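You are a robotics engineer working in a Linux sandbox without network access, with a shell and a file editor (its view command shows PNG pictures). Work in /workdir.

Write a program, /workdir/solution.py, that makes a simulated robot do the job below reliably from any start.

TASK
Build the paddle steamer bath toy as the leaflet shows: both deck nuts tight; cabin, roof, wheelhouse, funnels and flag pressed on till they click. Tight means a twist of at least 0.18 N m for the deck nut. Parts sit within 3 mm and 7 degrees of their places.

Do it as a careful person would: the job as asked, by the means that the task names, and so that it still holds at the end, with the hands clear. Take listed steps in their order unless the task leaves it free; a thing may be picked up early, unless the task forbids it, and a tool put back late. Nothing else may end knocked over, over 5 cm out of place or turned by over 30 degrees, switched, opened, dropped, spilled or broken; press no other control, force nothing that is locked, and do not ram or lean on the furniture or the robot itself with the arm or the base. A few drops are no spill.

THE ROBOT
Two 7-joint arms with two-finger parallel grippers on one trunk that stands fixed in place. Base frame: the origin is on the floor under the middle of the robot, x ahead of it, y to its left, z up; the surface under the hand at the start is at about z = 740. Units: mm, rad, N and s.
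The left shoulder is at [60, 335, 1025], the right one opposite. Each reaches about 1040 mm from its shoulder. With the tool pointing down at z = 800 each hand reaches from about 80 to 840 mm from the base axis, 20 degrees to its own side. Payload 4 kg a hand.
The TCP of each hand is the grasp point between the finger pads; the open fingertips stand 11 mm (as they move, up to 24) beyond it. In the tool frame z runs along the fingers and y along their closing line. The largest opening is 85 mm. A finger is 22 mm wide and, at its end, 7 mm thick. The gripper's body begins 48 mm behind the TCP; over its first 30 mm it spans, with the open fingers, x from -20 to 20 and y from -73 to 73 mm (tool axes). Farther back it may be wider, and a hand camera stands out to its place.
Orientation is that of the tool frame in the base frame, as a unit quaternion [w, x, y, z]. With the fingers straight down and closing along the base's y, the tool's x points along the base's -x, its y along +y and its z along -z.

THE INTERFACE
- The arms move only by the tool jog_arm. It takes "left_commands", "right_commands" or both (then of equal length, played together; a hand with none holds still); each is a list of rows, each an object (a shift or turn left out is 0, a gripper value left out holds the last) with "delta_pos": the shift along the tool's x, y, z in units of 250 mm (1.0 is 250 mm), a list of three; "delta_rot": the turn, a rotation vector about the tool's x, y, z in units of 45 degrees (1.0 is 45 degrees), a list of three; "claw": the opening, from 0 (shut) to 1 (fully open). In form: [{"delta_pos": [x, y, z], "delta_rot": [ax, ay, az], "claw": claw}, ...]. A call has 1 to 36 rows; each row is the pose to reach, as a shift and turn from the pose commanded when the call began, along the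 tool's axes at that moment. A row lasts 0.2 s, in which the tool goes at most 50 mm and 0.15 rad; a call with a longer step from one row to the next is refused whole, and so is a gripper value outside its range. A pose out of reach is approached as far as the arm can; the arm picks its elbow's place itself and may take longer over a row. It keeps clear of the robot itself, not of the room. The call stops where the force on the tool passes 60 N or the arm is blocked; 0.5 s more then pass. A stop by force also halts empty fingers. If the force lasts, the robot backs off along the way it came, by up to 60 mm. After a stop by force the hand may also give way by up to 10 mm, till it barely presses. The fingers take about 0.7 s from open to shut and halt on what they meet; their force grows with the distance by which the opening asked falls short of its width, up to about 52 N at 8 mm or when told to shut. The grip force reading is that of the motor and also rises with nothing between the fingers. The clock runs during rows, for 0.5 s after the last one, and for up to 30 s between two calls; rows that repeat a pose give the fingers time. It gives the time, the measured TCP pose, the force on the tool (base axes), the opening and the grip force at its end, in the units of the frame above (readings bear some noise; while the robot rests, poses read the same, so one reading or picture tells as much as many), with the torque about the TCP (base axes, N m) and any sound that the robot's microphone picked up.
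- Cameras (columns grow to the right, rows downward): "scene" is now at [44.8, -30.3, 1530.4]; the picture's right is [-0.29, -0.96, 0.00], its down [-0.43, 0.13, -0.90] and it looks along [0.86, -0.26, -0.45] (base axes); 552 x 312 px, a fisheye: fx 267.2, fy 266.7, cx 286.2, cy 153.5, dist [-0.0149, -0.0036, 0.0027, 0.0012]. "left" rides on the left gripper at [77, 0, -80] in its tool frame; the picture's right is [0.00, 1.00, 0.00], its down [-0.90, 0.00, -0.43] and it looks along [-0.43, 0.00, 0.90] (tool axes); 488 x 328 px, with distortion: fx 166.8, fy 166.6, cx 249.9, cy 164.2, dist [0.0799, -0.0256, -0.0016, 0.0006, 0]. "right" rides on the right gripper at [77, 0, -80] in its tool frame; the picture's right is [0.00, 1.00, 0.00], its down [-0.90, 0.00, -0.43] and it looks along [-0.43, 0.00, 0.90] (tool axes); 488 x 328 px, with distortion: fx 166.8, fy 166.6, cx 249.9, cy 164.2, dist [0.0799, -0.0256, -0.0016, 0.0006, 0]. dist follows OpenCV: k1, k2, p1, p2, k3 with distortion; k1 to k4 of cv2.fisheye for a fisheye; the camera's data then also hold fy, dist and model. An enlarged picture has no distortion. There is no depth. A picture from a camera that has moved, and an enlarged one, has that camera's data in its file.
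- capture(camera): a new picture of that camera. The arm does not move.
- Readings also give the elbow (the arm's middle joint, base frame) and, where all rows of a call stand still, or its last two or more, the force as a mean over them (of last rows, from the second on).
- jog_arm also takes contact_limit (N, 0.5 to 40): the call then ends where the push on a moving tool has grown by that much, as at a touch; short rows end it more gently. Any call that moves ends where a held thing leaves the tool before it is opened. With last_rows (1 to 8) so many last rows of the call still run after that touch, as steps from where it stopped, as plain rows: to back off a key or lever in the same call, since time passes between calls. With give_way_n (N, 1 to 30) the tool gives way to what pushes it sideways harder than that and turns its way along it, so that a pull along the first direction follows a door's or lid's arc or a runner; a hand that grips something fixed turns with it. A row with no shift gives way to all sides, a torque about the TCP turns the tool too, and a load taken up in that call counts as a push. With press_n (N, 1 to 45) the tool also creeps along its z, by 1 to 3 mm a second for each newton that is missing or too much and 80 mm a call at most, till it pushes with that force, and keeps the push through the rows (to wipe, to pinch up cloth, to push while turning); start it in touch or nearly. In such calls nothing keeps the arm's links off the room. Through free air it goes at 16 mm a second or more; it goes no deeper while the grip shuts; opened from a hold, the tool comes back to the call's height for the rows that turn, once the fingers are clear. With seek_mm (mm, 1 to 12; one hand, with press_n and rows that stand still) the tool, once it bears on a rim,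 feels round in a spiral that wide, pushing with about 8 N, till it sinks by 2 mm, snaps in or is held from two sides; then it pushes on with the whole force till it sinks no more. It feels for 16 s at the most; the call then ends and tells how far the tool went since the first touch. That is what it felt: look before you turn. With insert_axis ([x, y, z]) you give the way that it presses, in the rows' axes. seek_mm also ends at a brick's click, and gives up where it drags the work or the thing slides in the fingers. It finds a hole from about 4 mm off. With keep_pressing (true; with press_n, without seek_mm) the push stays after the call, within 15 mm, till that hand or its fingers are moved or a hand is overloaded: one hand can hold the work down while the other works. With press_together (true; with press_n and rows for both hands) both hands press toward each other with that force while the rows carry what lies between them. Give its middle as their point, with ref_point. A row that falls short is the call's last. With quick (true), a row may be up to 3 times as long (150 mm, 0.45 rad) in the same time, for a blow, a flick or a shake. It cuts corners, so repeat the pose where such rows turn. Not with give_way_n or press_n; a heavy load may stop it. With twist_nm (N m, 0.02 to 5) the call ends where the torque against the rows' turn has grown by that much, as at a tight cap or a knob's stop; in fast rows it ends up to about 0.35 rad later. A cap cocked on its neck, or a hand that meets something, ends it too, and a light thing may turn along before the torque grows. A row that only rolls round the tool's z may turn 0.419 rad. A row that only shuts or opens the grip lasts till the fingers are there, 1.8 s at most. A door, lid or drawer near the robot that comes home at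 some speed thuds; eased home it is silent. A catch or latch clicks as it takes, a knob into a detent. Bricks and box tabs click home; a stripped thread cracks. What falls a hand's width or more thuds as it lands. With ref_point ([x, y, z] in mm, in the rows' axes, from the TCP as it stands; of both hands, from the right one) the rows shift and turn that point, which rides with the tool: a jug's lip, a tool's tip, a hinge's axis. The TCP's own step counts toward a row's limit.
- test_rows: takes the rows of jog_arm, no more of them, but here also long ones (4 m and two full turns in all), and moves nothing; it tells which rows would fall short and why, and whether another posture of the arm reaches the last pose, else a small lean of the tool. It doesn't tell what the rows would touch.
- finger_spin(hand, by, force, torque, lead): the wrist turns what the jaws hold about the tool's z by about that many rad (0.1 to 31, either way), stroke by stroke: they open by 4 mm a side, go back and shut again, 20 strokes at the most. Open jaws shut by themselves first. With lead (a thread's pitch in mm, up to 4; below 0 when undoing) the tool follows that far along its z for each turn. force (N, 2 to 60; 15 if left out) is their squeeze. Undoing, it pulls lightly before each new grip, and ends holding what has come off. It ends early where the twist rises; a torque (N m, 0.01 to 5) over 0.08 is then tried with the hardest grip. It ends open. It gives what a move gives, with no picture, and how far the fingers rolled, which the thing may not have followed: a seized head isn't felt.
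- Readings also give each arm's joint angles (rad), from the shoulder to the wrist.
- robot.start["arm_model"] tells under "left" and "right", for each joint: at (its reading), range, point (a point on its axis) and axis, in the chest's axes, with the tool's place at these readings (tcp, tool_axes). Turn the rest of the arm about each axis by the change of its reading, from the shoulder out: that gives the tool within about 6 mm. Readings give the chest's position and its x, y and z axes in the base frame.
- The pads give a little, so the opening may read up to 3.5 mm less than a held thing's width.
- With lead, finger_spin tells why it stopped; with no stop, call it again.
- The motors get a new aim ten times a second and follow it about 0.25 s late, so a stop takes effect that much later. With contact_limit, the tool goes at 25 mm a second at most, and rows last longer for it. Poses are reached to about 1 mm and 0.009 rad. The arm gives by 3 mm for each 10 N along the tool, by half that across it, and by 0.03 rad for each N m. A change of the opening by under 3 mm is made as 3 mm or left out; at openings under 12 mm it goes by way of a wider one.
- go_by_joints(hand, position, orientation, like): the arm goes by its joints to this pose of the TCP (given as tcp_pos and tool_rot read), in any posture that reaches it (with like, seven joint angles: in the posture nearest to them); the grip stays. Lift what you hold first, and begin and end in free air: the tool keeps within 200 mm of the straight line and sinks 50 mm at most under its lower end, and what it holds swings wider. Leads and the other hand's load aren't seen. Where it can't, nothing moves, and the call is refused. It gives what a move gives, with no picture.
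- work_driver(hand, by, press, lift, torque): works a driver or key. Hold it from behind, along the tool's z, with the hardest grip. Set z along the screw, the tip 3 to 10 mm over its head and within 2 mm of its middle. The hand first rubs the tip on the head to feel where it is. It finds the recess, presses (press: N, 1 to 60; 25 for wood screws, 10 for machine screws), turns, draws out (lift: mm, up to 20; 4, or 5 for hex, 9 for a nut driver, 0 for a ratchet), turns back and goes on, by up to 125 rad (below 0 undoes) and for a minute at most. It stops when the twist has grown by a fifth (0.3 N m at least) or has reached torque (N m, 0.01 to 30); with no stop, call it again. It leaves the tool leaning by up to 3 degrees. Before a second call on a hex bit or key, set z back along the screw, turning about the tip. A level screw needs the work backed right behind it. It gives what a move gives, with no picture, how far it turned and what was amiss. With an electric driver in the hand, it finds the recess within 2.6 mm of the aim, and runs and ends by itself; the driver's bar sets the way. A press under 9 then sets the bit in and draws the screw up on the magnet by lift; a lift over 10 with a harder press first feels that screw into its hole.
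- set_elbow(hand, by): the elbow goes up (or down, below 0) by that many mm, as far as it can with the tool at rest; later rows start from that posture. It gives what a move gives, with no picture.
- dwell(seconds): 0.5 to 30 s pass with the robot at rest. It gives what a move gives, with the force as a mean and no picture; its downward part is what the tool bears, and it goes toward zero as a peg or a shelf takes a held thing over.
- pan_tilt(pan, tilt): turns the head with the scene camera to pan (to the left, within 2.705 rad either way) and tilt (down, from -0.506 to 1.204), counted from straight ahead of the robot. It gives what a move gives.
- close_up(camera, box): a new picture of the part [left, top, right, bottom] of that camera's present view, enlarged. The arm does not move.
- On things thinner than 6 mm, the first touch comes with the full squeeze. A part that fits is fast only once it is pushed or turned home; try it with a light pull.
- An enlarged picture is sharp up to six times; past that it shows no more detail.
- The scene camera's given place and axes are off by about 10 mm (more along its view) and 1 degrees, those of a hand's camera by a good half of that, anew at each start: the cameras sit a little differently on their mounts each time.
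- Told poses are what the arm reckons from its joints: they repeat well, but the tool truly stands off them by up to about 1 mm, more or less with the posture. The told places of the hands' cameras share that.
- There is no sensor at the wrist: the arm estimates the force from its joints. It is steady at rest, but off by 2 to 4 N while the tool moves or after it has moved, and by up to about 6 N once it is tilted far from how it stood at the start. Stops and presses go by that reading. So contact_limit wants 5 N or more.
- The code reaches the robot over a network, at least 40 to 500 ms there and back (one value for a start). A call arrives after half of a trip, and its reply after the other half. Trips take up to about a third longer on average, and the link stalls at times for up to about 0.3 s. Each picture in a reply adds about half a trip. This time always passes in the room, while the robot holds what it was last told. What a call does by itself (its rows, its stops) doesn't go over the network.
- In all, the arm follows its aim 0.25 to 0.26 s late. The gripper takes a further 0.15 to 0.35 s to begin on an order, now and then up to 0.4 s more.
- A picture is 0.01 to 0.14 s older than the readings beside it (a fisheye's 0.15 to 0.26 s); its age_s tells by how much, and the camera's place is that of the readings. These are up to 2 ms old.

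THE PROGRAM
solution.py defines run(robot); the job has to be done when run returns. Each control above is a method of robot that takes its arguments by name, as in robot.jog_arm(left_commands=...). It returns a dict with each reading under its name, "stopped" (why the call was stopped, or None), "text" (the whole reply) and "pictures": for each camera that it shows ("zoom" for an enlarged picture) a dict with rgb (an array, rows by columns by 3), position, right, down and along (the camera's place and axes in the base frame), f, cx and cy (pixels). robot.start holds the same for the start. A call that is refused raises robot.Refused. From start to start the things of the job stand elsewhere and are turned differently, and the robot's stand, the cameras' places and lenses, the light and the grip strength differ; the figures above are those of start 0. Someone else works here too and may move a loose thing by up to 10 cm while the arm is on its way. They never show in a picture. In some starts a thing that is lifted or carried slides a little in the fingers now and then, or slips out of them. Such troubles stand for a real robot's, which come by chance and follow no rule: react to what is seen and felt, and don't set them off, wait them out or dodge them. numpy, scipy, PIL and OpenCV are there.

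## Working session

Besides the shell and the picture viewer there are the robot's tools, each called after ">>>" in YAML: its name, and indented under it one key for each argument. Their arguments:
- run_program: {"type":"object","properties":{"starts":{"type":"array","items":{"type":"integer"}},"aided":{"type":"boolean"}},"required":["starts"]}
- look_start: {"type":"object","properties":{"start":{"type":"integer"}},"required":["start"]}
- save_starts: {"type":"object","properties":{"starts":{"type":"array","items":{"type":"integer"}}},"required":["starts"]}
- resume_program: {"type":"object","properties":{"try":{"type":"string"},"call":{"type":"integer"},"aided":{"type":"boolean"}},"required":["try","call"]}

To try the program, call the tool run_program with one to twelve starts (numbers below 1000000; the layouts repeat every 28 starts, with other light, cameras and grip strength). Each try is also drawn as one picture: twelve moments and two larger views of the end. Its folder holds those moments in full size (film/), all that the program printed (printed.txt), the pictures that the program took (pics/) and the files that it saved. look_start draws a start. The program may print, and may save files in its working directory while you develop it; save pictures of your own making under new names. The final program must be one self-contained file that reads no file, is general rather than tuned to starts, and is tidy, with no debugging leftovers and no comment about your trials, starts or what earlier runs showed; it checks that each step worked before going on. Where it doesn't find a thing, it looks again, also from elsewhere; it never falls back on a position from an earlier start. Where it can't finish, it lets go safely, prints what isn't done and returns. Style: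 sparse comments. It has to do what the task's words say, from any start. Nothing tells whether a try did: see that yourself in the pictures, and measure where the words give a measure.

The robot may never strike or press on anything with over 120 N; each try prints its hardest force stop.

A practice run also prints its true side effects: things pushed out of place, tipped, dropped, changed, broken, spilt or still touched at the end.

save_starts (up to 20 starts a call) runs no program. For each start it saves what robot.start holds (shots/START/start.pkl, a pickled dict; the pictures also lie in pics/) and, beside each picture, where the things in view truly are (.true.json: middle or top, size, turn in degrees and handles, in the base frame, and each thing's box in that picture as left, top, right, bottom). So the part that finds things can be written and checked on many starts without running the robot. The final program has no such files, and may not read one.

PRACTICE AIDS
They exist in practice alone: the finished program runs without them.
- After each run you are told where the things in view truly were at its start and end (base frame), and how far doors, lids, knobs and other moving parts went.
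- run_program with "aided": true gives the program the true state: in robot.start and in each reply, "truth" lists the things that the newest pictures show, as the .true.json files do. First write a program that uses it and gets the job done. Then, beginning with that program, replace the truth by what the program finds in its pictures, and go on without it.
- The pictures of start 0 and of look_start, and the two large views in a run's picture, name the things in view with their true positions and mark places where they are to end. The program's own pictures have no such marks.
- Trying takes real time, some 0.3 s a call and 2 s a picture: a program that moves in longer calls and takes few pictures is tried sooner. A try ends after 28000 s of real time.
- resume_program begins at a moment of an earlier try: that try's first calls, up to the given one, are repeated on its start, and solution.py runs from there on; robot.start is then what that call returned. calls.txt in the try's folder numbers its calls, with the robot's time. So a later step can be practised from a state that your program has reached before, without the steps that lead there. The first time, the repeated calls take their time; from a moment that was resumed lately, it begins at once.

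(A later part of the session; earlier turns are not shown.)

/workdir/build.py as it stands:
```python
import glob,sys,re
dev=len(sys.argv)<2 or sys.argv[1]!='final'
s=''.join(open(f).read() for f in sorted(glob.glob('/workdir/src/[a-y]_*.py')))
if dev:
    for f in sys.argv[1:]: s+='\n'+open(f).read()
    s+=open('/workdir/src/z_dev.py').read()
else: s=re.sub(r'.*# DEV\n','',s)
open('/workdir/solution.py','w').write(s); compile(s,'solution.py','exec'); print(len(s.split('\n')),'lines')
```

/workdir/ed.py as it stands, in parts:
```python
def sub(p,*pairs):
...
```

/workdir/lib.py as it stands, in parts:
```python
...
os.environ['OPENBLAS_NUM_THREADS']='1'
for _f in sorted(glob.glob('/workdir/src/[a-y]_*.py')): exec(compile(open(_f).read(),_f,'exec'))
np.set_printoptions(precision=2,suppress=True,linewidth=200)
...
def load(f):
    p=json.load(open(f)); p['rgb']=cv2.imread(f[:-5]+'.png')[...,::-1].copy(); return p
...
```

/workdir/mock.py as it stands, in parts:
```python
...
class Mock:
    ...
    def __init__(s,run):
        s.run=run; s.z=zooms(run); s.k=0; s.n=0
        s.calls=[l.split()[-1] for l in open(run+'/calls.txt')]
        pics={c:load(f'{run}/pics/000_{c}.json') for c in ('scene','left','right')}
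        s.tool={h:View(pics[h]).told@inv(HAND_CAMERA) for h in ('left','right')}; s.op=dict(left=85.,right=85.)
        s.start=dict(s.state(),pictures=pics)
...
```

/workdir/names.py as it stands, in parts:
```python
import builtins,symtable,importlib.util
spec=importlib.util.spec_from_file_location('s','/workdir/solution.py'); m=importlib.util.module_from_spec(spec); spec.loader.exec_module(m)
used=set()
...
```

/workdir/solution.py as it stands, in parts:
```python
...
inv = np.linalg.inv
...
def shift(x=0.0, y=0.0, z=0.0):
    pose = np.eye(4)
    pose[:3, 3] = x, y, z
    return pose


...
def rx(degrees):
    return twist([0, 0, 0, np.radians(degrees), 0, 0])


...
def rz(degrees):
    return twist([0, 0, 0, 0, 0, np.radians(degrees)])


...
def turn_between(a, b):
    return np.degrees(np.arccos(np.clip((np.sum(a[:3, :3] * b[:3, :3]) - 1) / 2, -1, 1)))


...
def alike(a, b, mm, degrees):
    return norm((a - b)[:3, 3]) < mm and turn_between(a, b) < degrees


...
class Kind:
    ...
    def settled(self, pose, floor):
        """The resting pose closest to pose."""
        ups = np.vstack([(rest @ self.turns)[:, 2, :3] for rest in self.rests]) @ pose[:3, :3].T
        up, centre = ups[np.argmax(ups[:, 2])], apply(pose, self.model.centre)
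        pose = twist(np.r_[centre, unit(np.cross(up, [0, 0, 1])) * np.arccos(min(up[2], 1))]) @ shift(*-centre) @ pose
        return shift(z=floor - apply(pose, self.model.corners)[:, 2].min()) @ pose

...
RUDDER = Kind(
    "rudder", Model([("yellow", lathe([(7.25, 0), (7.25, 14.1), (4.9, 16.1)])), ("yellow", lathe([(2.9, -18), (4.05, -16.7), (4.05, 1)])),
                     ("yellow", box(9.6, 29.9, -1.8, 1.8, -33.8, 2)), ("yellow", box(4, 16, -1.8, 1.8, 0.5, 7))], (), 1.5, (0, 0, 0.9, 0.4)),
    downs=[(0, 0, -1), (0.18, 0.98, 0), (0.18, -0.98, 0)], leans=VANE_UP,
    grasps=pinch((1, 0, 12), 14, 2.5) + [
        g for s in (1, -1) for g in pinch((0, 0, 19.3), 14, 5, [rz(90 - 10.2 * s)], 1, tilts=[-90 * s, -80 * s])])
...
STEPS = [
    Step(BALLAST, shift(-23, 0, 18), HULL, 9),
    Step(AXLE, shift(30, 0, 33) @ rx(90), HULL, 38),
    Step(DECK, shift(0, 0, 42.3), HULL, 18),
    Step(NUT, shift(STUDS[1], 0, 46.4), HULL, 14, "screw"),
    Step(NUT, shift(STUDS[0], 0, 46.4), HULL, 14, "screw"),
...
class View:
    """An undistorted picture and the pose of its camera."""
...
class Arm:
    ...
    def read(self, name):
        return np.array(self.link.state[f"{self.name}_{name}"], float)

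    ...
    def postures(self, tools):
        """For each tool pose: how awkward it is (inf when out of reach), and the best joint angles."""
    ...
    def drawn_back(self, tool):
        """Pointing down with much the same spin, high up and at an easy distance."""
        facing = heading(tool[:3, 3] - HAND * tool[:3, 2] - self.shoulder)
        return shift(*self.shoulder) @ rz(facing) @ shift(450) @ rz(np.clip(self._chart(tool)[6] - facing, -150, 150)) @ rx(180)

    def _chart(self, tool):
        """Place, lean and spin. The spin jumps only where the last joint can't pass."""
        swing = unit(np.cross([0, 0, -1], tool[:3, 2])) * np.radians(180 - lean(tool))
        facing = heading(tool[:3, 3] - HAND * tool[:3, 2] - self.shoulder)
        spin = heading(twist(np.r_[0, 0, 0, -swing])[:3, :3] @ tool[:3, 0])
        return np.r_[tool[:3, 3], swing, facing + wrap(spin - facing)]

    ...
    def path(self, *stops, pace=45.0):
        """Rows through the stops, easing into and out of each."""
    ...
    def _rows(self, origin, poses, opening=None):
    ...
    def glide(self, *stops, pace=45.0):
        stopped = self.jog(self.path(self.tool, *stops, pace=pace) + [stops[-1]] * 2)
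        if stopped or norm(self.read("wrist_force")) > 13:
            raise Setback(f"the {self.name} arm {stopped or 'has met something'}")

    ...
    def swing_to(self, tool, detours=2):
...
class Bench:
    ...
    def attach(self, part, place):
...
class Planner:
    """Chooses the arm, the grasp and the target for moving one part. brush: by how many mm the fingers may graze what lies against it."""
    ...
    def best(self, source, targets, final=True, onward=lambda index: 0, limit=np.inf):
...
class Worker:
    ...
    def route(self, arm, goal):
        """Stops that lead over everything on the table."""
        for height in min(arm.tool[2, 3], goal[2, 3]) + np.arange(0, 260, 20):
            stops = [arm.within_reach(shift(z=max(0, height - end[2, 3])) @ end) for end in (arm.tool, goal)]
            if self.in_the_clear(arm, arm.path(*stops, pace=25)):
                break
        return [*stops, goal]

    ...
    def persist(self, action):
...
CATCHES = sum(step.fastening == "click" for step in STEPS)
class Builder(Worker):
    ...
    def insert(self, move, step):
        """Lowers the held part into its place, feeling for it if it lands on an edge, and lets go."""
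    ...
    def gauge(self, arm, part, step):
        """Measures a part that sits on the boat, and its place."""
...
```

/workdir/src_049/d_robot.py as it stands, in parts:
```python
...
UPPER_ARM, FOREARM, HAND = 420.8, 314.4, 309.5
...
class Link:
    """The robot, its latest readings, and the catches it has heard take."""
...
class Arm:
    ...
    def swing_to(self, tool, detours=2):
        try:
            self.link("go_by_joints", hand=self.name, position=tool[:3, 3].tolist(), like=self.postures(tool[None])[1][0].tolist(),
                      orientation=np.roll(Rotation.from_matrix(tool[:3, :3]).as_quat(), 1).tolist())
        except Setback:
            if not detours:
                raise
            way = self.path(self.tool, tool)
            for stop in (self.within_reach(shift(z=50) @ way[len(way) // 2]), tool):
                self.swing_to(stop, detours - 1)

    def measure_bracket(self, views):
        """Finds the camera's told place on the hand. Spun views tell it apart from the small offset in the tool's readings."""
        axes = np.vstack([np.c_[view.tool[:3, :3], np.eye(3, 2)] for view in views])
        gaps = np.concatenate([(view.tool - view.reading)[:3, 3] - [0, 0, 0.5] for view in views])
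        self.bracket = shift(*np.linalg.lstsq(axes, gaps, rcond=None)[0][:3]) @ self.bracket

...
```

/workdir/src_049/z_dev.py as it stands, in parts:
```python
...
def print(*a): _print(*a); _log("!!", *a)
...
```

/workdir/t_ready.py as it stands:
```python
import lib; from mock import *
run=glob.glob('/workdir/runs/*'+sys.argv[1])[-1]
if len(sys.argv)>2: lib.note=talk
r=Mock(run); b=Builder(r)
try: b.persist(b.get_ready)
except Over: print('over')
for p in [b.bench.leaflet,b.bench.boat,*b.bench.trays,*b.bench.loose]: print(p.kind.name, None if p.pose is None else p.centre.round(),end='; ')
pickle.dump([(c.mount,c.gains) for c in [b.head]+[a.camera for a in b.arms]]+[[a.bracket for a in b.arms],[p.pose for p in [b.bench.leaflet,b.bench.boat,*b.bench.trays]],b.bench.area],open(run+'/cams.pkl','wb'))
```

View /workdir/runs/050_start480/film.png

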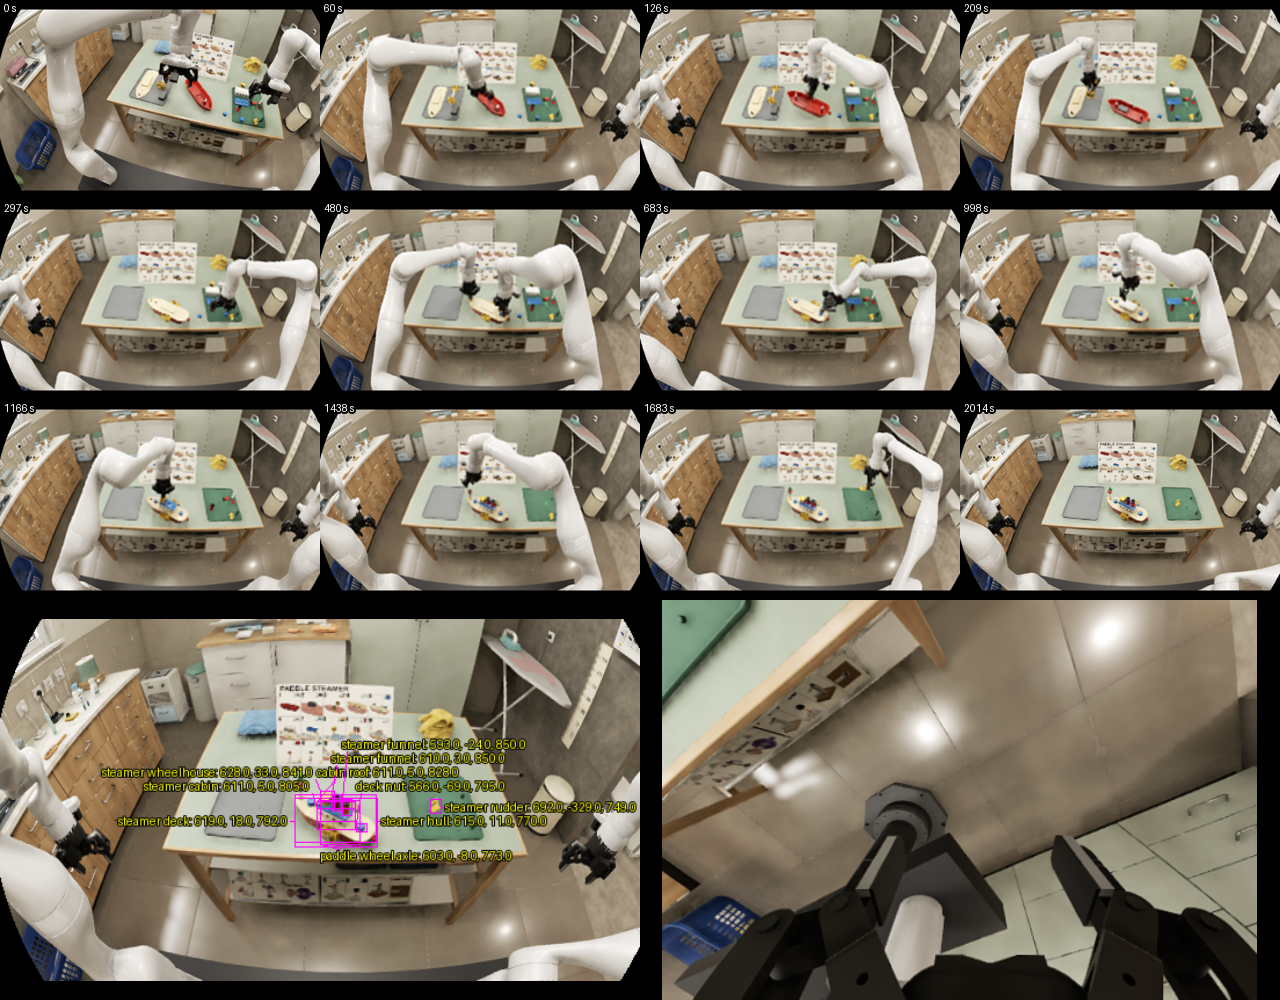

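```bash
cd /workdir && python3 - <<'E'
import cv2,numpy as np
d='runs/050_start480/film/'
ims=[cv2.imread(d+f) for f in ('04_297s.png','09_1438s.png','10_1683s.png','11_2014s.png')]
ims=[cv2.resize(i,(800,450)) for i in ims]
cv2.imwrite('pics/m.png',np.vstack([np.hstack(ims[:2]),np.hstack(ims[2:])]))
E
grep -n "GBJ\|go_by_joints" runs/050_start480/calls.txt; grep -c go_by_joints runs/04[5-9]*/calls.txt runs/050*/calls.txt | sed 's/runs\///; s/\/calls.txt//' | tr '\n' ' '; grep -rh -i "fall short" runs/*/log.txt runs/*/printed.txt 2>/dev/null | cut -c1-420 | sort | uniq | shuf -n 8 --random-source=solution.py; grep -rh -i "set_elbow" exp/*.py runs/*/log.txt | head -5; cat src/z_dev.py | head -60
```

```text
2:2 8.6 s go_by_joints
3:3 15.8 s go_by_joints
045_start448:2 045_start449:2 045_start450:2 045_start451:3 045_start452:2 045_start453:6 045_start454:2 045_start455:2 046_start456:2 046_start457:2 046_start458:2 046_start459:2 046_start460:2 046_start461:2 046_start462:2 046_start463:2 047_start464:2 047_start465:2 047_start466:2 047_start467:2 047_start468:2 047_start469:2 048_start470:2 048_start471:2 048_start472:2 048_start473:2 048_start474:2 048_start475:2 049_start475:2 049_start476:2 049_start477:3 049_start478:2 049_start479:3 049_start484:2 049_start485:2 049_start503:2 050_start480:2 050_start481:2 050_start482:2 050_start483:2 050_start486:2 050_start487:2 050_start488:2 050_start489:2    test right hand would fall short: row 17, 18, 19, 20 (row 17: joint 7 at its end (1 is at the shoulder); short by 2.0 mm and 1.571 rad; another posture of the arm reaches the last pose)
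   test right hand would fall short: row 16, 17, 18, 19, 20 (row 16: joint 6, 7 at its end (1 is at the shoulder); short by 9.0 mm and 2.025 rad; another posture of the arm reaches the last pose)
   test right hand would fall short: row 18, 19 (row 18: joint 7 at its end (1 is at the shoulder); short by 0.0 mm and 2.461 rad; another posture of the arm reaches the last pose)
   test right hand would fall short: row 27, 28, 29, 30 (row 27: joint 6 at its end (1 is at the shoulder); short by 3.0 mm and 2.758 rad; another posture of the arm reaches the last pose)
{'stopped': None, 'text': 'left hand would fall short: row 1 (row 1: joint 4 at its end (1 is at the shoulder); short by 307.0 mm and 0.0 rad; no clear posture reaches the last pose from here)', 'left hand would fall short': 'row 1 (row 1: joint 4 at its end (1 is at the shoulder); short by 307.0 mm and 0.0 rad; no clear posture reaches the last pose from here)', 'truth': [{'name': 'steamer hull', 'centre': [713.0, 7
   test right hand would fall short: row 2, 3, 4, 5, 6 (row 2: joint 1 at its end (1 is at the shoulder); short by 6.0 mm and 0.0 rad; another posture of the arm reaches the last pose)
   test right hand would fall short: row 23, 24, 25, 26 (row 23: joint 1, 7 at its end (1 is at the shoulder); short by 6.0 mm and 0.035 rad; another posture of the arm reaches the last pose)
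   test right hand would fall short: row 26, 27, 28, 29, 30 (row 26: joint 6 at its end (1 is at the shoulder); short by 4.0 mm and 2.793 rad; another posture of the arm reaches the last pose)


import pickle as _pickle, re as _re, traceback as _tb, time as _time, sys as _sys
TRIES = 6
_LOG = dict(fits=[], n=0, t=0.0, states=[])
_out = open("log.txt", "w"); _print = print
def _log(*a, **k): _print(*a, file=_out, flush=True)
def print(*a): _print(*a); _log("!!", *a)
def _fmt(x):
    if isinstance(x, np.ndarray) and x.shape == (4, 4):
        e = Rotation.from_matrix(x[:3, :3]).as_rotvec(degrees=True) if turn_between(x, np.eye(4)) < 15 else [heading(x[:3, 0]), lean(x), heading(x[:3, 2])]
        return "<%.1f %.1f %.1f %s %.1f %.1f %.1f>" % (*x[:3, 3], "r" if turn_between(x, np.eye(4)) < 15 else "h", *e)
    if isinstance(x, (np.ndarray, list, tuple)): return "[" + " ".join(_fmt(v) for v in x) + "]"
    if isinstance(x, (float, np.floating)): return "%.2f" % x if abs(x) < 20 else "%.1f" % x
    return str(x)
def note(*a): _log("#%d" % (len(_LOG["fits"]) - 1), *map(_fmt, a))
_call = Link.__call__
def _dev_call(self, control, **a):
    r = _call(self, control, **a); _LOG["calls"] = _LOG.get("calls", 0) + 1
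    if control == "close_up":
        r["pictures"]["zoom"]["index"] = _LOG["n"]; _LOG["n"] += 1; return r
    if control == "capture": return r
    h = a.get("hand") or ("left" if "left_commands" in a else "right")
    text = " | ".join(l for l in r["text"].split("\n") if l.strip() and not _re.match(r"(time|left_|right_|chest|head pan|truth|left joints allow|right joints allow)", l))
    if control == "test_rows":
        if "fall short" in text: _log("   test", text[:400])
        return r
    text = _re.sub(r"stopped in row (\d+) \(\w+ hand\): the force on the tool changed by as much as was asked[^|]*", r"TOUCH", text)
    _log("  c%d" % _LOG["calls"], control[:3], h[0], *[f"{k[:7]}={_fmt(v)}" for k, v in a.items() if "commands" not in k and k not in ("hand", "position", "orientation", "like", "insert_axis")],
          "%.1f %.1f %.1f" % tuple(r[h + "_tcp_pos"]), "F %.0f %.0f %.0f" % tuple(r[h + "_wrist_force"]), "o", r[h + "_opening"], "%.0f" % r[h + "_gripper_force"], *(["q7", r[h + "_joint angles"][6]] if control == "finger_spin" else []), text[:520])
    return r
Link.__call__ = _dev_call
_view = View.__init__
def _dev_view(self, picture, mount=np.eye(4), gains=1.0):
    _view(self, picture, mount, gains); self.src = (picture.get("index"), mount, gains)
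View.__init__ = _dev_view
_fit = Fit.__init__
def _dev_fit(self, model, guess, views, slack, reach=6.0, others=(), pivot=None):
    _fit(self, model, guess, views, slack, reach, others, pivot); self.guess = guess
    if _sys._getframe(1).f_code.co_name not in ("search", "<listcomp>", "<genexpr>", "attempt", "fit_fallen"): _keep(self, 2)
def _keep(self, depth=1):
    model, views, slack, reach, others, pivot = self.task; guess = self.guess
    _LOG["fits"].append(dict(by=_sys._getframe(depth).f_code.co_name, call=_LOG.get("calls"), model=model.__dict__, guess=guess, slack=slack, reach=reach, pivot=pivot, pose=self.pose, score=self.score, share=self.share,
                             others=[(m.__dict__, p) for m, p in others], views=[(*v.src, [(m.__dict__, p) for m, p in v.blockers]) for v in views]))
Fit.__init__ = _dev_fit
_improved = Fit.improved
def _dev_improved(self, *a):
    f = _improved(self, *a)
    if f is not self and _sys._getframe(1).f_code.co_name not in ("improved", "<genexpr>"): _keep(f, 2)
    return f
Fit.improved = _dev_improved
_search = search
def search(*a, **k):
    f = _search(*a, **k)
    if f and _sys._getframe(1).f_code.co_name != "fit_fallen": _keep(f)
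    return f
def _fallen(be, part, views, region, fit):
    _LOG.setdefault("fallen", []).append(dict(kind=part.kind.name, index=be.loose.index(part), built=len(be.built) - 1, region=region, area=be.area,
        fixed=[p.pose for p in [be.leaflet, be.boat, *be.trays]], loose=[(p.kind.name, p.pose) for p in be.loose],
        views=[(*v.src, [(m.__dict__, p) for m, p in v.blockers]) for v in views]))
```

View /workdir/pics/m.png

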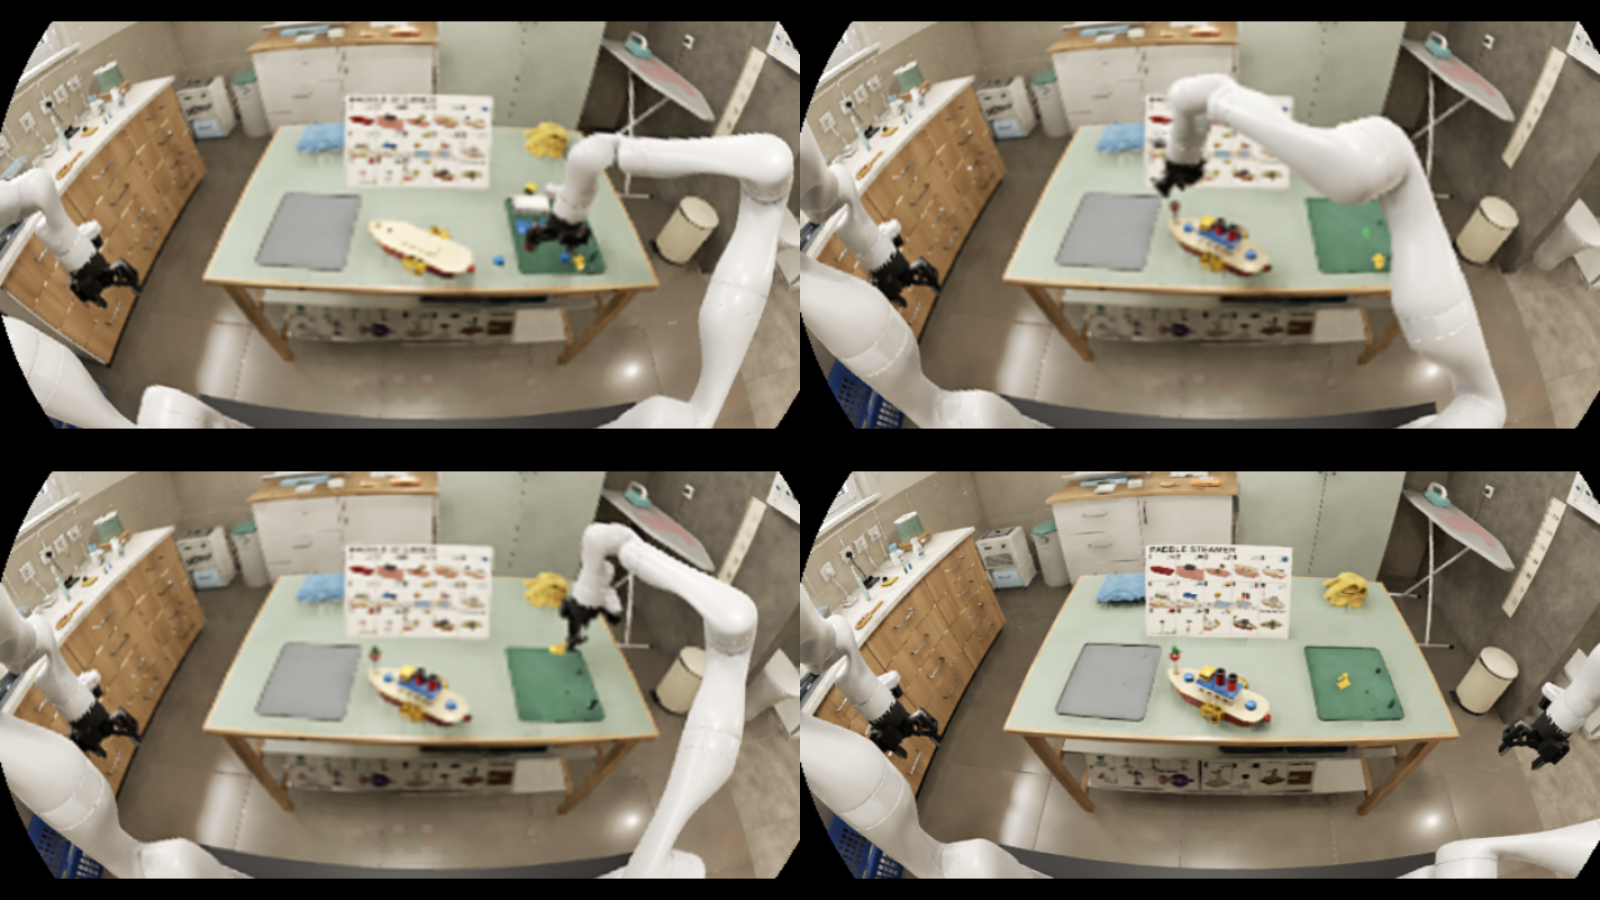

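```bash
cd /workdir && python3 t_ready.py start480 | cut -c1-300 && cat > mk480.py <<'E'
import lib; from mock import *
run=glob.glob('/workdir/runs/*start480')[-1]
c=pickle.load(open(run+'/cams.pkl','rb'))
L=lambda x: 'np.array(%s)'%np.round(np.array(x,float),5).tolist()
head=f'''
def _staged(robot):
    class R:
        Refused=robot.Refused; start=dict(robot.start)
        def __getattr__(s,n): return getattr(robot,n)
    R.start["pictures"]={{n:robot.capture(camera=n)["pictures"][n] for n in ("scene","left","right")}}
    R.start.update({{k:v for k,v in robot.dwell(seconds=0.5).items() if k!="pictures"}})
    b=Builder(R()); be=b.bench; be.area={L(c[5])}
    for cam,m,g in zip([b.head]+[a.camera for a in b.arms],{L([x[0] for x in c[:3]])},{L([x[1] for x in c[:3]])}): cam.mount,cam.gains=m,g
    for a,m in zip(b.arms,{L(c[3])}): a.bracket=m
    for p,pose in zip([be.leaflet,be.boat,*be.trays],{L(c[4])}): p.pose=pose
    for st in STEPS[:13]: be.attach(next(p for p in be.loose if p.kind is st.kind),st.place)
    be.berth=be.boat.pose=shift(615,11,740)@rz(-121.4)@shift(-8); b.link.catches=CATCHES
    arm,part,step=b.arms[1],be.loose[0],STEPS[13]
    tool={L(View(pic(run,866)).told@inv(c[3][1]))}
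    poses=[tool@inv(g.tool) for g in RUDDER.grasps]
    part.pose=RUDDER.settled(min(poses,key=lambda p:turn_between(p,RUDDER.settled(p,744))+abs(p[2,3]-RUDDER.settled(p,744)[2,3])),744)
    seat=be.boat.pose@step.place
    P=Planner(be,[arm],part); keep=[g for g in RUDDER.grasps if alike(part.pose@g.tool,tool,8,8)]
    P.costs=np.array([g.cost if any(g is k for k in keep) else np.inf for g in P.grasps])
    move=P.best(part.pose,[(seat,0)]+[(seat@a,2+turn_between(a,np.eye(4))/180) for a in step.askew])
    arm.part,arm.hold,arm.way_back=part,inv(move.grasp.tool),move._replace(target=part.pose,release=move.opening)
    return b,arm,part,step,move
'''
open('/workdir/solution.py','w').write(re.sub(r'.*# DEV\n','',''.join(open(f).read() for f in sorted(glob.glob('/workdir/src/[a-y]_*.py'))))+head+open(sys.argv[1]).read())
E
cat > exp/r480a.py <<'E'
def run(robot):
    np.set_printoptions(precision=2,suppress=True,linewidth=200)
    b,arm,part,step,move=_staged(robot)
    def st(t): print(t,'q',arm.read("joint angles"),'elbow',arm.read("elbow"),'chart',arm._chart(arm.tool),'ik',arm.postures(arm.tool[None])[1][0])
    st('start'); print('left',b.arms[0].read("joint angles"))
    goal=shift(z=min(step.entry+30,58))@move.target@inv(arm.hold)
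    print('goal',arm._chart(goal),arm.postures(goal[None]),move.cost)
    def test(*stops):
        poses=arm.path(arm.tool,*stops); poses=poses[::-(1+len(poses)//36)][::-1]
        print('  test',len(poses),arm.link("test_rows",**arm._rows(arm.tool,poses))["text"][:300])
    test(*b.route(arm,goal))
    arm.glide(*b.route(arm,arm.drawn_back(arm.tool))); st('drawn back')
    far=arm.drawn_back(goal); print('far',arm._chart(far),arm.postures(far[None])); test(far); test(*b.route(arm,goal))
    def swing(t):
        try: arm.swing_to(far); st(t+' swung'); return True
        except Setback as e: print(t,e); st('after')
    if not swing('plain'):
        print(arm.link("set_elbow",hand="right",by=300)["text"].split("\n")[-1][:200]); st('elbow up'); test(*b.route(arm,goal)); swing('elbow')
    test(*b.route(arm,goal))
E
python3 mk480.py exp/r480a.py && python3 - <<'E'
import numpy as np,json,cv2,sys
sys.path.insert(0,'.')
import solution as S
from scipy.spatial.transform import Rotation
class F:
    Refused=ValueError
    start=dict(left_tcp_pos=[290,590,960],right_tcp_pos=[695,-362,821],left_tool_rot=[0,0,1,0],right_tool_rot=[0,0,1,0],left_opening=85,right_opening=14)
    def capture(s,camera): return dict(pictures={camera:0})
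    def dwell(s,seconds): return {}
np.set_printoptions(precision=2,suppress=True,linewidth=200)
b,arm,part,step,move=S._staged(F())
g=S.shift(z=48)@move.target@S.inv(arm.hold); p=S.shift(z=50)@part.pose@move.grasp.tool
for t in (p,arm.drawn_back(p),arm.drawn_back(g),g): print(arm._chart(t),arm.postures(t[None]))
P=arm.path(p,g); c,q=arm.postures(np.array(P)); print(np.c_[c,q])
E
```

```text
leaflet [907.  14. 782.]; hull [684.  -6. 770.]; green tray [ 686. -360.  746.]; grey tray [694. 296. 744.]; paddle wheel axle [732. 234. 773.]; deck [693. 349. 754.]; cabin [ 790. -308.  762.]; cabin roof [ 707. -308.  754.]; ballast block [609. 208. 757.]; wheelhouse [ 876. -326.  753.]; funnel [ 
[ 693.9  -362.13  819.94    0.17   -0.03    0.    -98.8 ] (array([0.]), array([[-0.23,  0.98, -0.21,  1.05, -0.  ,  1.11, -1.61]]))
[ 505.86 -390.91 1025.      0.      0.      0.    -98.8 ] (array([0.]), array([[-0.41,  0.38, -0.4 ,  1.49,  0.15,  1.31, -1.73]]))
[ 296.68   52.73 1025.     -0.      0.      0.    -56.6 ] (array([0.]), array([[ 0.74,  0.38, -0.4 ,  1.49,  0.15,  1.31, -2.14]]))
[531.24 -93.74 858.6   -1.17  -0.77  -0.   -56.6 ] (array([0.29]), array([[ 1.2 ,  1.25,  0.36,  1.3 ,  0.86,  1.47, -2.45]]))
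[[ 0.   -0.22  0.97 -0.21  1.06  0.    1.1  -1.62]
 [ 0.   -0.21  0.96 -0.21  1.09  0.02  1.07 -1.63]
 [ 0.   -0.2   0.94 -0.21  1.14  0.05  1.03 -1.65]
 [ 0.   -0.18  0.91 -0.22  1.19  0.09  0.98 -1.68]
 [ 0.   -0.15  0.88 -0.22  1.26  0.16  0.92 -1.73]
 [ 0.01 -0.11  0.84 -0.23  1.33  0.24  0.86 -1.81]
 [ 0.01 -0.06  0.81 -0.24  1.41  0.36  0.81 -1.91]
 [ 0.02 -0.01  0.79 -0.24  1.47  0.49  0.77 -2.04]
 [ 0.04  0.06  0.77 -0.25  1.53  0.65  0.77 -2.19]
 [ 0.06  0.14  0.76 -0.25  1.58  0.8   0.79 -2.35]
 [ 0.09  0.22  0.76 -0.25  1.62  0.93  0.84 -2.49]
 [ 0.12  0.55  0.77  0.12  1.64  0.76  0.74 -2.42]
 [ 0.16  0.63  0.79  0.12  1.65  0.87  0.82 -2.53]
 [ 0.25  0.92  0.88  0.46  1.64  0.65  0.76 -2.4 ]
 [ 0.26  0.98  0.92  0.44  1.62  0.72  0.85 -2.47]
 [ 0.29  1.03  0.97  0.43  1.59  0.77  0.95 -2.51]
 [ 0.3   1.08  1.02  0.41  1.55  0.79  1.04 -2.53]
 [ 0.31  1.11  1.06  0.4   1.51  0.81  1.14 -2.53]
 [ 0.3   1.14  1.11  0.39  1.46  0.83  1.22 -2.52]
 [ 0.3   1.16  1.15  0.38  1.42  0.84  1.29 -2.51]
 [ 0.29  1.18  1.19  0.37  1.38  0.84  1.35 -2.49]
 [ 0.29  1.19  1.22  0.37  1.35  0.85  1.4  -2.48]
 [ 0.28  1.2   1.24  0.36  1.32  0.86  1.44 -2.47]
 [ 0.29  1.2   1.25  0.36  1.31  0.86  1.46 -2.46]
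 [ 0.29  1.2   1.25  0.36  1.3   0.86  1.47 -2.45]]
```

>>> resume_program:
  try: "050_start480"
  call: 811

```text
start 480: the program ran to its end; ended at 1640 s after 17 calls; force stops 0; side effects: steamer rudder is still touched; picture: runs/051_start480/film.png
truly, at the start (base frame, mm): steamer hull middle [683.0, -6.0, 770.0], turned 39.0 degrees; ballast block middle [610.0, 209.0, 757.0], turned 174.0 degrees; paddle wheel axle middle [733.0, 235.0, 773.0], turned -93.0 degrees; steamer deck middle [693.0, 349.0, 754.0], turned -3.0 degrees; steamer mast middle [725.0, -448.0, 793.0], turned -90.0 degrees; lookout basket middle [694.0, -448.0, 751.0], turned -93.0 degrees; steamer rudder middle [575.0, -407.0, 750.0], turned 40.0 degrees; deck nut middle [584.0, -193.0, 748.0], turned 115.0 degrees; deck nut middle [566.0, -304.0, 752.0], turned -171.0 degrees; steamer cabin middle [788.0, -308.0, 762.0], turned -90.0 degrees; cabin roof middle [705.0, -308.0, 754.0], turned -90.0 degrees; steamer wheelhouse middle [874.0, -327.0, 753.0], turned -33.0 degrees; steamer funnel middle [635.0, -278.0, 766.0], turned -90.0 degrees; steamer funnel middle [719.0, -399.0, 755.0], turned -172.0 degrees; mast flag middle [676.0, -395.0, 748.0], turned -153.0 degrees; green toy tray middle [685.0, -360.0, 760.0], turned -90.0 degrees
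truly, at the end (base frame, mm): steamer hull middle [615.0, 11.0, 770.0], turned -121.0 degrees; paddle wheel axle middle [603.0, -8.0, 773.0], turned -121.0 degrees; steamer deck middle [619.0, 18.0, 792.0], turned -122.0 degrees; steamer rudder middle [501.0, -362.0, 999.0], turned 170.0 degrees; deck nut middle [566.0, -69.0, 795.0], turned -27.0 degrees; steamer cabin middle [611.0, 5.0, 805.0], turned 58.0 degrees; cabin roof middle [611.0, 5.0, 828.0], turned -122.0 degrees; steamer wheelhouse middle [628.0, 33.0, 841.0], turned 58.0 degrees; steamer funnel middle [610.0, 3.0, 850.0], turned -121.0 degrees; steamer funnel middle [593.0, -24.0, 850.0], turned -176.0 degrees; green toy tray middle [693.0, -360.0, 760.0], turned -90.0 degrees
2.01] elbow [ 397.  -519.9 1191.9] chart [ 694.8  -361.4   821.5     0.18   -0.03    0.    -98.8 ] ik [-0.23  0.98 -0.21  1.04 -0.01  1.12 -1.61]
left [-0.38  0.2   0.56  1.96 -0.13  1.02  0.47]
goal [531.24 -93.74 858.6   -1.17  -0.77  -0.   -56.6 ] (array([0.29]), array([[ 1.2 ,  1.25,  0.36,  1.3 ,  0.86,  1.47, -2.45]])) 5.309162626958531
  test 29 right hand would fall short: row 17, 18, 19, 20, 21, 22, 23, 24, 25, 26, 27, 28, 29 (row 17: joint 1, 6 at its end (1 is at the shoulder); short by 5.0 mm and 0.017 rad; another posture of the arm reaches the last pose)
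drawn back q [ 2.24 -0.61  1.89  1.51  0.58  1.44 -2.09] elbow [ 218.1 -507.9 1372. ] chart [ 506.5 -391.5 1025.2   -0.     0.     0.   -98.6] ik [-0.41  0.38 -0.4   1.48  0.15  1.31 -1.73]
far [ 296.68   52.73 1025.     -0.      0.      0.    -56.6 ] (array([0.]), array([[ 0.74,  0.38, -0.4 ,  1.49,  0.15,  1.31, -2.14]]))
  test 18 right hand would fall short: row 14, 15, 16, 17, 18 (row 14: joint 1 at its end (1 is at the shoulder); short by 29.0 mm and 0.052 rad; another posture of the arm reaches the last pose)
  test 25 right hand would fall short: row 14, 15, 16, 17, 18, 19, 20, 21, 22, 23, 24, 25 (row 14: joint 1, 6 at its end (1 is at the shoulder); short by 15.0 mm and 0.07 rad; another posture of the arm reaches the last pose)
plain go_by_joints was refused: it found no way there; nothing moved
after q [ 2.24 -0.61  1.89  1.51  0.58  1.44 -2.09] elbow [ 218.1 -507.9 1372. ] chart [ 506.5 -391.5 1025.2   -0.     0.     0.   -98.6] ik [-0.41  0.38 -0.4   1.48  0.15  1.31 -1.73]
head pan, tilt: [0.0, 0.833]
elbow up q [ 2.66 -0.38  2.71  1.5   0.16  1.3  -1.68] elbow [ 202.9 -385.  1417.1] chart [ 506.4 -391.3 1025.1   -0.     0.     0.   -98.6] ik [-0.41  0.38 -0.4   1.48  0.15  1.31 -1.73]
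  test 25 right hand would fall short: row 14, 15, 16, 17, 18, 19, 20, 21, 22, 23, 24, 25 (row 14: joint 1, 6 at its end (1 is at the shoulder); short by 15.0 mm and 0.07 rad; another posture of the arm reaches the last pose)
elbow go_by_joints was refused: it found no way there; nothing moved
after q [ 2.66 -0.38  2.71  1.5   0.16  1.3  -1.68] elbow [ 202.9 -385.  1417.1] chart [ 506.4 -391.3 1025.1   -0.     0.     0.   -98.6] ik [-0.41  0.38 -0.4   1.48  0.15  1.31 -1.73]
  test 25 right hand would fall short: row 14, 15, 16, 17, 18, 19, 20, 21, 22, 23, 24, 25 (row 14: joint 1, 6 at its end (1 is at the shoulder); short by 15.0 mm and 0.07 rad; another posture of the arm reaches the last pose)
```

```bash
cd /workdir && cp final_049.py solution.py && diff -rq src src_049; grep -c turn_shoulder src/d_robot.py; grep -q turn_shoulder src/d_robot.py || python3 - <<'E'
from ed import sub
sub('d','''            if not detours:
                raise
            way = self.path(self.tool, tool)
''','''            if not detours:
                raise
            if self.read("joint angles")[1] < 0:
                self.turn_shoulder()
                return self.swing_to(tool, detours - 1)
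            way = self.path(self.tool, tool)
''','''    def measure_bracket(self, views):''','''    def turn_shoulder(self):
        """A shoulder that has tipped over backwards can be turned round while the upper arm stands upright."""
        upright = shift(*self.shoulder) @ rz(35 * self.side) @ shift(np.sqrt(FOREARM ** 2 - (UPPER_ARM - HAND) ** 2)) @ rx(180)
        self.glide(upright)
        self.link("set_elbow", hand=self.name, by=200)
        self.swing_to(self.drawn_back(upright), 0)

    def measure_bracket(self, views):''')
E
cat > exp/r480b.py <<'E'
def run(robot):
    np.set_printoptions(precision=2,suppress=True,linewidth=200)
    b,arm,part,step,move=_staged(robot)
    call=Link.__call__; log=[]
    def spy(s,control,**a):
        try: r=call(s,control,**a)
        except Setback as e: log.append(f'{control} REFUSED'); raise
        if control in('go_by_joints','set_elbow') or control=='jog_arm' and len(log)<8: log.append(f"{control} {np.array(r['right_tcp_pos']).round()} {np.array(r['right_joint angles'])} {r['stopped']}")
        return r
    Link.__call__=spy
    try:
        b.insert(move,step); b.gauge(arm,part,step); part.handlings=1
        b.persist(functools.partial(b.install,step)); b.persist(b.stand_back); log.append('done')
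    except Setback as e: log.append(f'FAIL {e}')
    print('\n'.join(log))
E
python3 mk480.py exp/r480b.py && python3 -m py_compile solution.py
```

```text
0Traceback (most recent call last):
  File "/workdir/mk480.py", line 3, in <module>
    c=pickle.load(open(run+'/cams.pkl','rb'))
                  ~~~~^^^^^^^^^^^^^^^^^^^^^^
FileNotFoundError: [Errno 2] No such file or directory: '/workdir/runs/051_start480/cams.pkl'
```

>>> resume_program:
  try: "050_start480"
  call: 811

```text
start 480: the program crashed; ended at 1627 s after 0 calls; force stops 0; side effects: steamer rudder is still touched; picture: runs/052_start480/film.png
truly, at the start (base frame, mm): steamer hull middle [683.0, -6.0, 770.0], turned 39.0 degrees; ballast block middle [610.0, 209.0, 757.0], turned 174.0 degrees; paddle wheel axle middle [733.0, 235.0, 773.0], turned -93.0 degrees; steamer deck middle [693.0, 349.0, 754.0], turned -3.0 degrees; steamer mast middle [725.0, -448.0, 793.0], turned -90.0 degrees; lookout basket middle [694.0, -448.0, 751.0], turned -93.0 degrees; steamer rudder middle [575.0, -407.0, 750.0], turned 40.0 degrees; deck nut middle [584.0, -193.0, 748.0], turned 115.0 degrees; deck nut middle [566.0, -304.0, 752.0], turned -171.0 degrees; steamer cabin middle [788.0, -308.0, 762.0], turned -90.0 degrees; cabin roof middle [705.0, -308.0, 754.0], turned -90.0 degrees; steamer wheelhouse middle [874.0, -327.0, 753.0], turned -33.0 degrees; steamer funnel middle [635.0, -278.0, 766.0], turned -90.0 degrees; steamer funnel middle [719.0, -399.0, 755.0], turned -172.0 degrees; mast flag middle [676.0, -395.0, 748.0], turned -153.0 degrees; green toy tray middle [685.0, -360.0, 760.0], turned -90.0 degrees
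truly, at the end (base frame, mm): steamer hull middle [615.0, 11.0, 770.0], turned -121.0 degrees; paddle wheel axle middle [603.0, -8.0, 773.0], turned -121.0 degrees; steamer deck middle [619.0, 18.0, 792.0], turned -122.0 degrees; steamer rudder middle [691.0, -328.0, 800.0], turned 167.0 degrees; deck nut middle [566.0, -69.0, 795.0], turned -27.0 degrees; steamer cabin middle [611.0, 5.0, 805.0], turned 58.0 degrees; cabin roof middle [611.0, 5.0, 828.0], turned -122.0 degrees; steamer wheelhouse middle [628.0, 33.0, 841.0], turned 58.0 degrees; steamer funnel middle [610.0, 3.0, 850.0], turned -121.0 degrees; steamer funnel middle [593.0, -24.0, 850.0], turned -176.0 degrees; green toy tray middle [693.0, -360.0, 760.0], turned -90.0 degrees; spare mixer tap middle [708.0, -505.0, 518.0], turned -90.0 degrees; blue toothbrush tray middle [730.0, -310.0, 469.0], turned -90.0 degrees; grey toothbrush tray middle [730.0, -100.0, 468.0], turned -90.0 degrees
Traceback (most recent call last):
  File "solution.py", line 2006, in run
    builder = Builder(robot)
  File "solution.py", line 1321, in __init__
    self.arms = left, right = Arm(self.link, "left"), Arm(self.link, "right")
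                              ~~~^^^^^^^^^^^^^^^^^^^
  File "solution.py", line 882, in __init__
    self.camera, self.bracket = Camera(link, name), HAND_CAMERA
                                ~~~~~~^^^^^^^^^^^^
  File "solution.py", line 849, in __init__
    self.link, self.name, self.lens = link, name, link.state["pictures"][name]
                                                  ~~~~~~~~~~~~~~~~~~~~~~^^^^^^
KeyError: 'left'
```

```bash
cd /workdir && sed -i "s#run=glob.glob('/workdir/runs/\*start480')\[-1\]#run='/workdir/runs/050_start480'#" mk480.py && python3 mk480.py exp/r480b.py && python3 -m py_compile solution.py && grep -c "turn_shoulder\|_staged" solution.py
```

```text
4
```

>>> resume_program:
  try: "050_start480"
  call: 811

```text
start 480: the program ran to its end; ended at 1719 s after 57 calls; force stops 0; side effects: none; picture: runs/053_start480/film.png
truly, at the start (base frame, mm): steamer hull middle [683.0, -6.0, 770.0], turned 39.0 degrees; ballast block middle [610.0, 209.0, 757.0], turned 174.0 degrees; paddle wheel axle middle [733.0, 235.0, 773.0], turned -93.0 degrees; steamer deck middle [693.0, 349.0, 754.0], turned -3.0 degrees; steamer mast middle [725.0, -448.0, 793.0], turned -90.0 degrees; lookout basket middle [694.0, -448.0, 751.0], turned -93.0 degrees; steamer rudder middle [575.0, -407.0, 750.0], turned 40.0 degrees; deck nut middle [584.0, -193.0, 748.0], turned 115.0 degrees; deck nut middle [566.0, -304.0, 752.0], turned -171.0 degrees; steamer cabin middle [788.0, -308.0, 762.0], turned -90.0 degrees; cabin roof middle [705.0, -308.0, 754.0], turned -90.0 degrees; steamer wheelhouse middle [874.0, -327.0, 753.0], turned -33.0 degrees; steamer funnel middle [635.0, -278.0, 766.0], turned -90.0 degrees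; steamer funnel middle [719.0, -399.0, 755.0], turned -172.0 degrees; mast flag middle [676.0, -395.0, 748.0], turned -153.0 degrees; green toy tray middle [685.0, -360.0, 760.0], turned -90.0 degrees
truly, at the end (base frame, mm): steamer hull middle [615.0, 11.0, 770.0], turned -121.0 degrees; paddle wheel axle middle [603.0, -8.0, 773.0], turned -121.0 degrees; steamer deck middle [619.0, 18.0, 792.0], turned -122.0 degrees; steamer rudder middle [536.0, -119.0, 771.0], turned -120.0 degrees; deck nut middle [566.0, -69.0, 795.0], turned -27.0 degrees; steamer cabin middle [611.0, 5.0, 805.0], turned 58.0 degrees; cabin roof middle [611.0, 5.0, 828.0], turned -122.0 degrees; steamer wheelhouse middle [628.0, 33.0, 841.0], turned 58.0 degrees; steamer funnel middle [610.0, 3.0, 850.0], turned -121.0 degrees; steamer funnel middle [593.0, -24.0, 850.0], turned -176.0 degrees
jog_arm [ 506. -392. 1025.] [ 2.23 -0.61  1.89  1.51  0.58  1.44 -2.09] None
go_by_joints REFUSED
jog_arm [ 301. -499. 1026.] [ 1.4  -0.82  1.11  1.96  0.71  1.61 -1.03] None
set_elbow [ 301. -498. 1025.] [ 0.81 -0.13  1.32  1.96  0.13  1.22 -0.14] None
go_by_joints [ 428. -588. 1025.] [-0.88  0.39 -0.39  1.48  0.15  1.31 -0.13] None
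go_by_joints [ 297.   53. 1025.] [ 0.73  0.39 -0.41  1.47  0.16  1.31 -2.15] None
jog_arm [531. -92. 858.] [ 1.09  1.22  0.14  1.31  1.02  1.58 -2.54] None
jog_arm [530. -94. 858.] [ 1.09  1.21  0.14  1.32  1.02  1.57 -2.54] None
done
```

```bash
cd /workdir && python3 build.py final && diff final_049.py solution.py; grep -c "_staged\|# DEV\|open(" solution.py; cp solution.py final_054.py && cp -r src src_054
```

```text
2031 lines
1027a1028,1030
>             if self.read("joint angles")[1] < 0:
>                 self.turn_shoulder()
>                 return self.swing_to(tool, detours - 1)
1030a1034,1040
> 
>     def turn_shoulder(self):
>         """A shoulder that has tipped over backwards can be turned round while the upper arm stands upright."""
>         upright = shift(*self.shoulder) @ rz(35 * self.side) @ shift(np.sqrt(FOREARM ** 2 - (UPPER_ARM - HAND) ** 2)) @ rx(180)
>         self.glide(upright)
>         self.link("set_elbow", hand=self.name, by=200)
>         self.swing_to(self.drawn_back(upright), 0)
0
```

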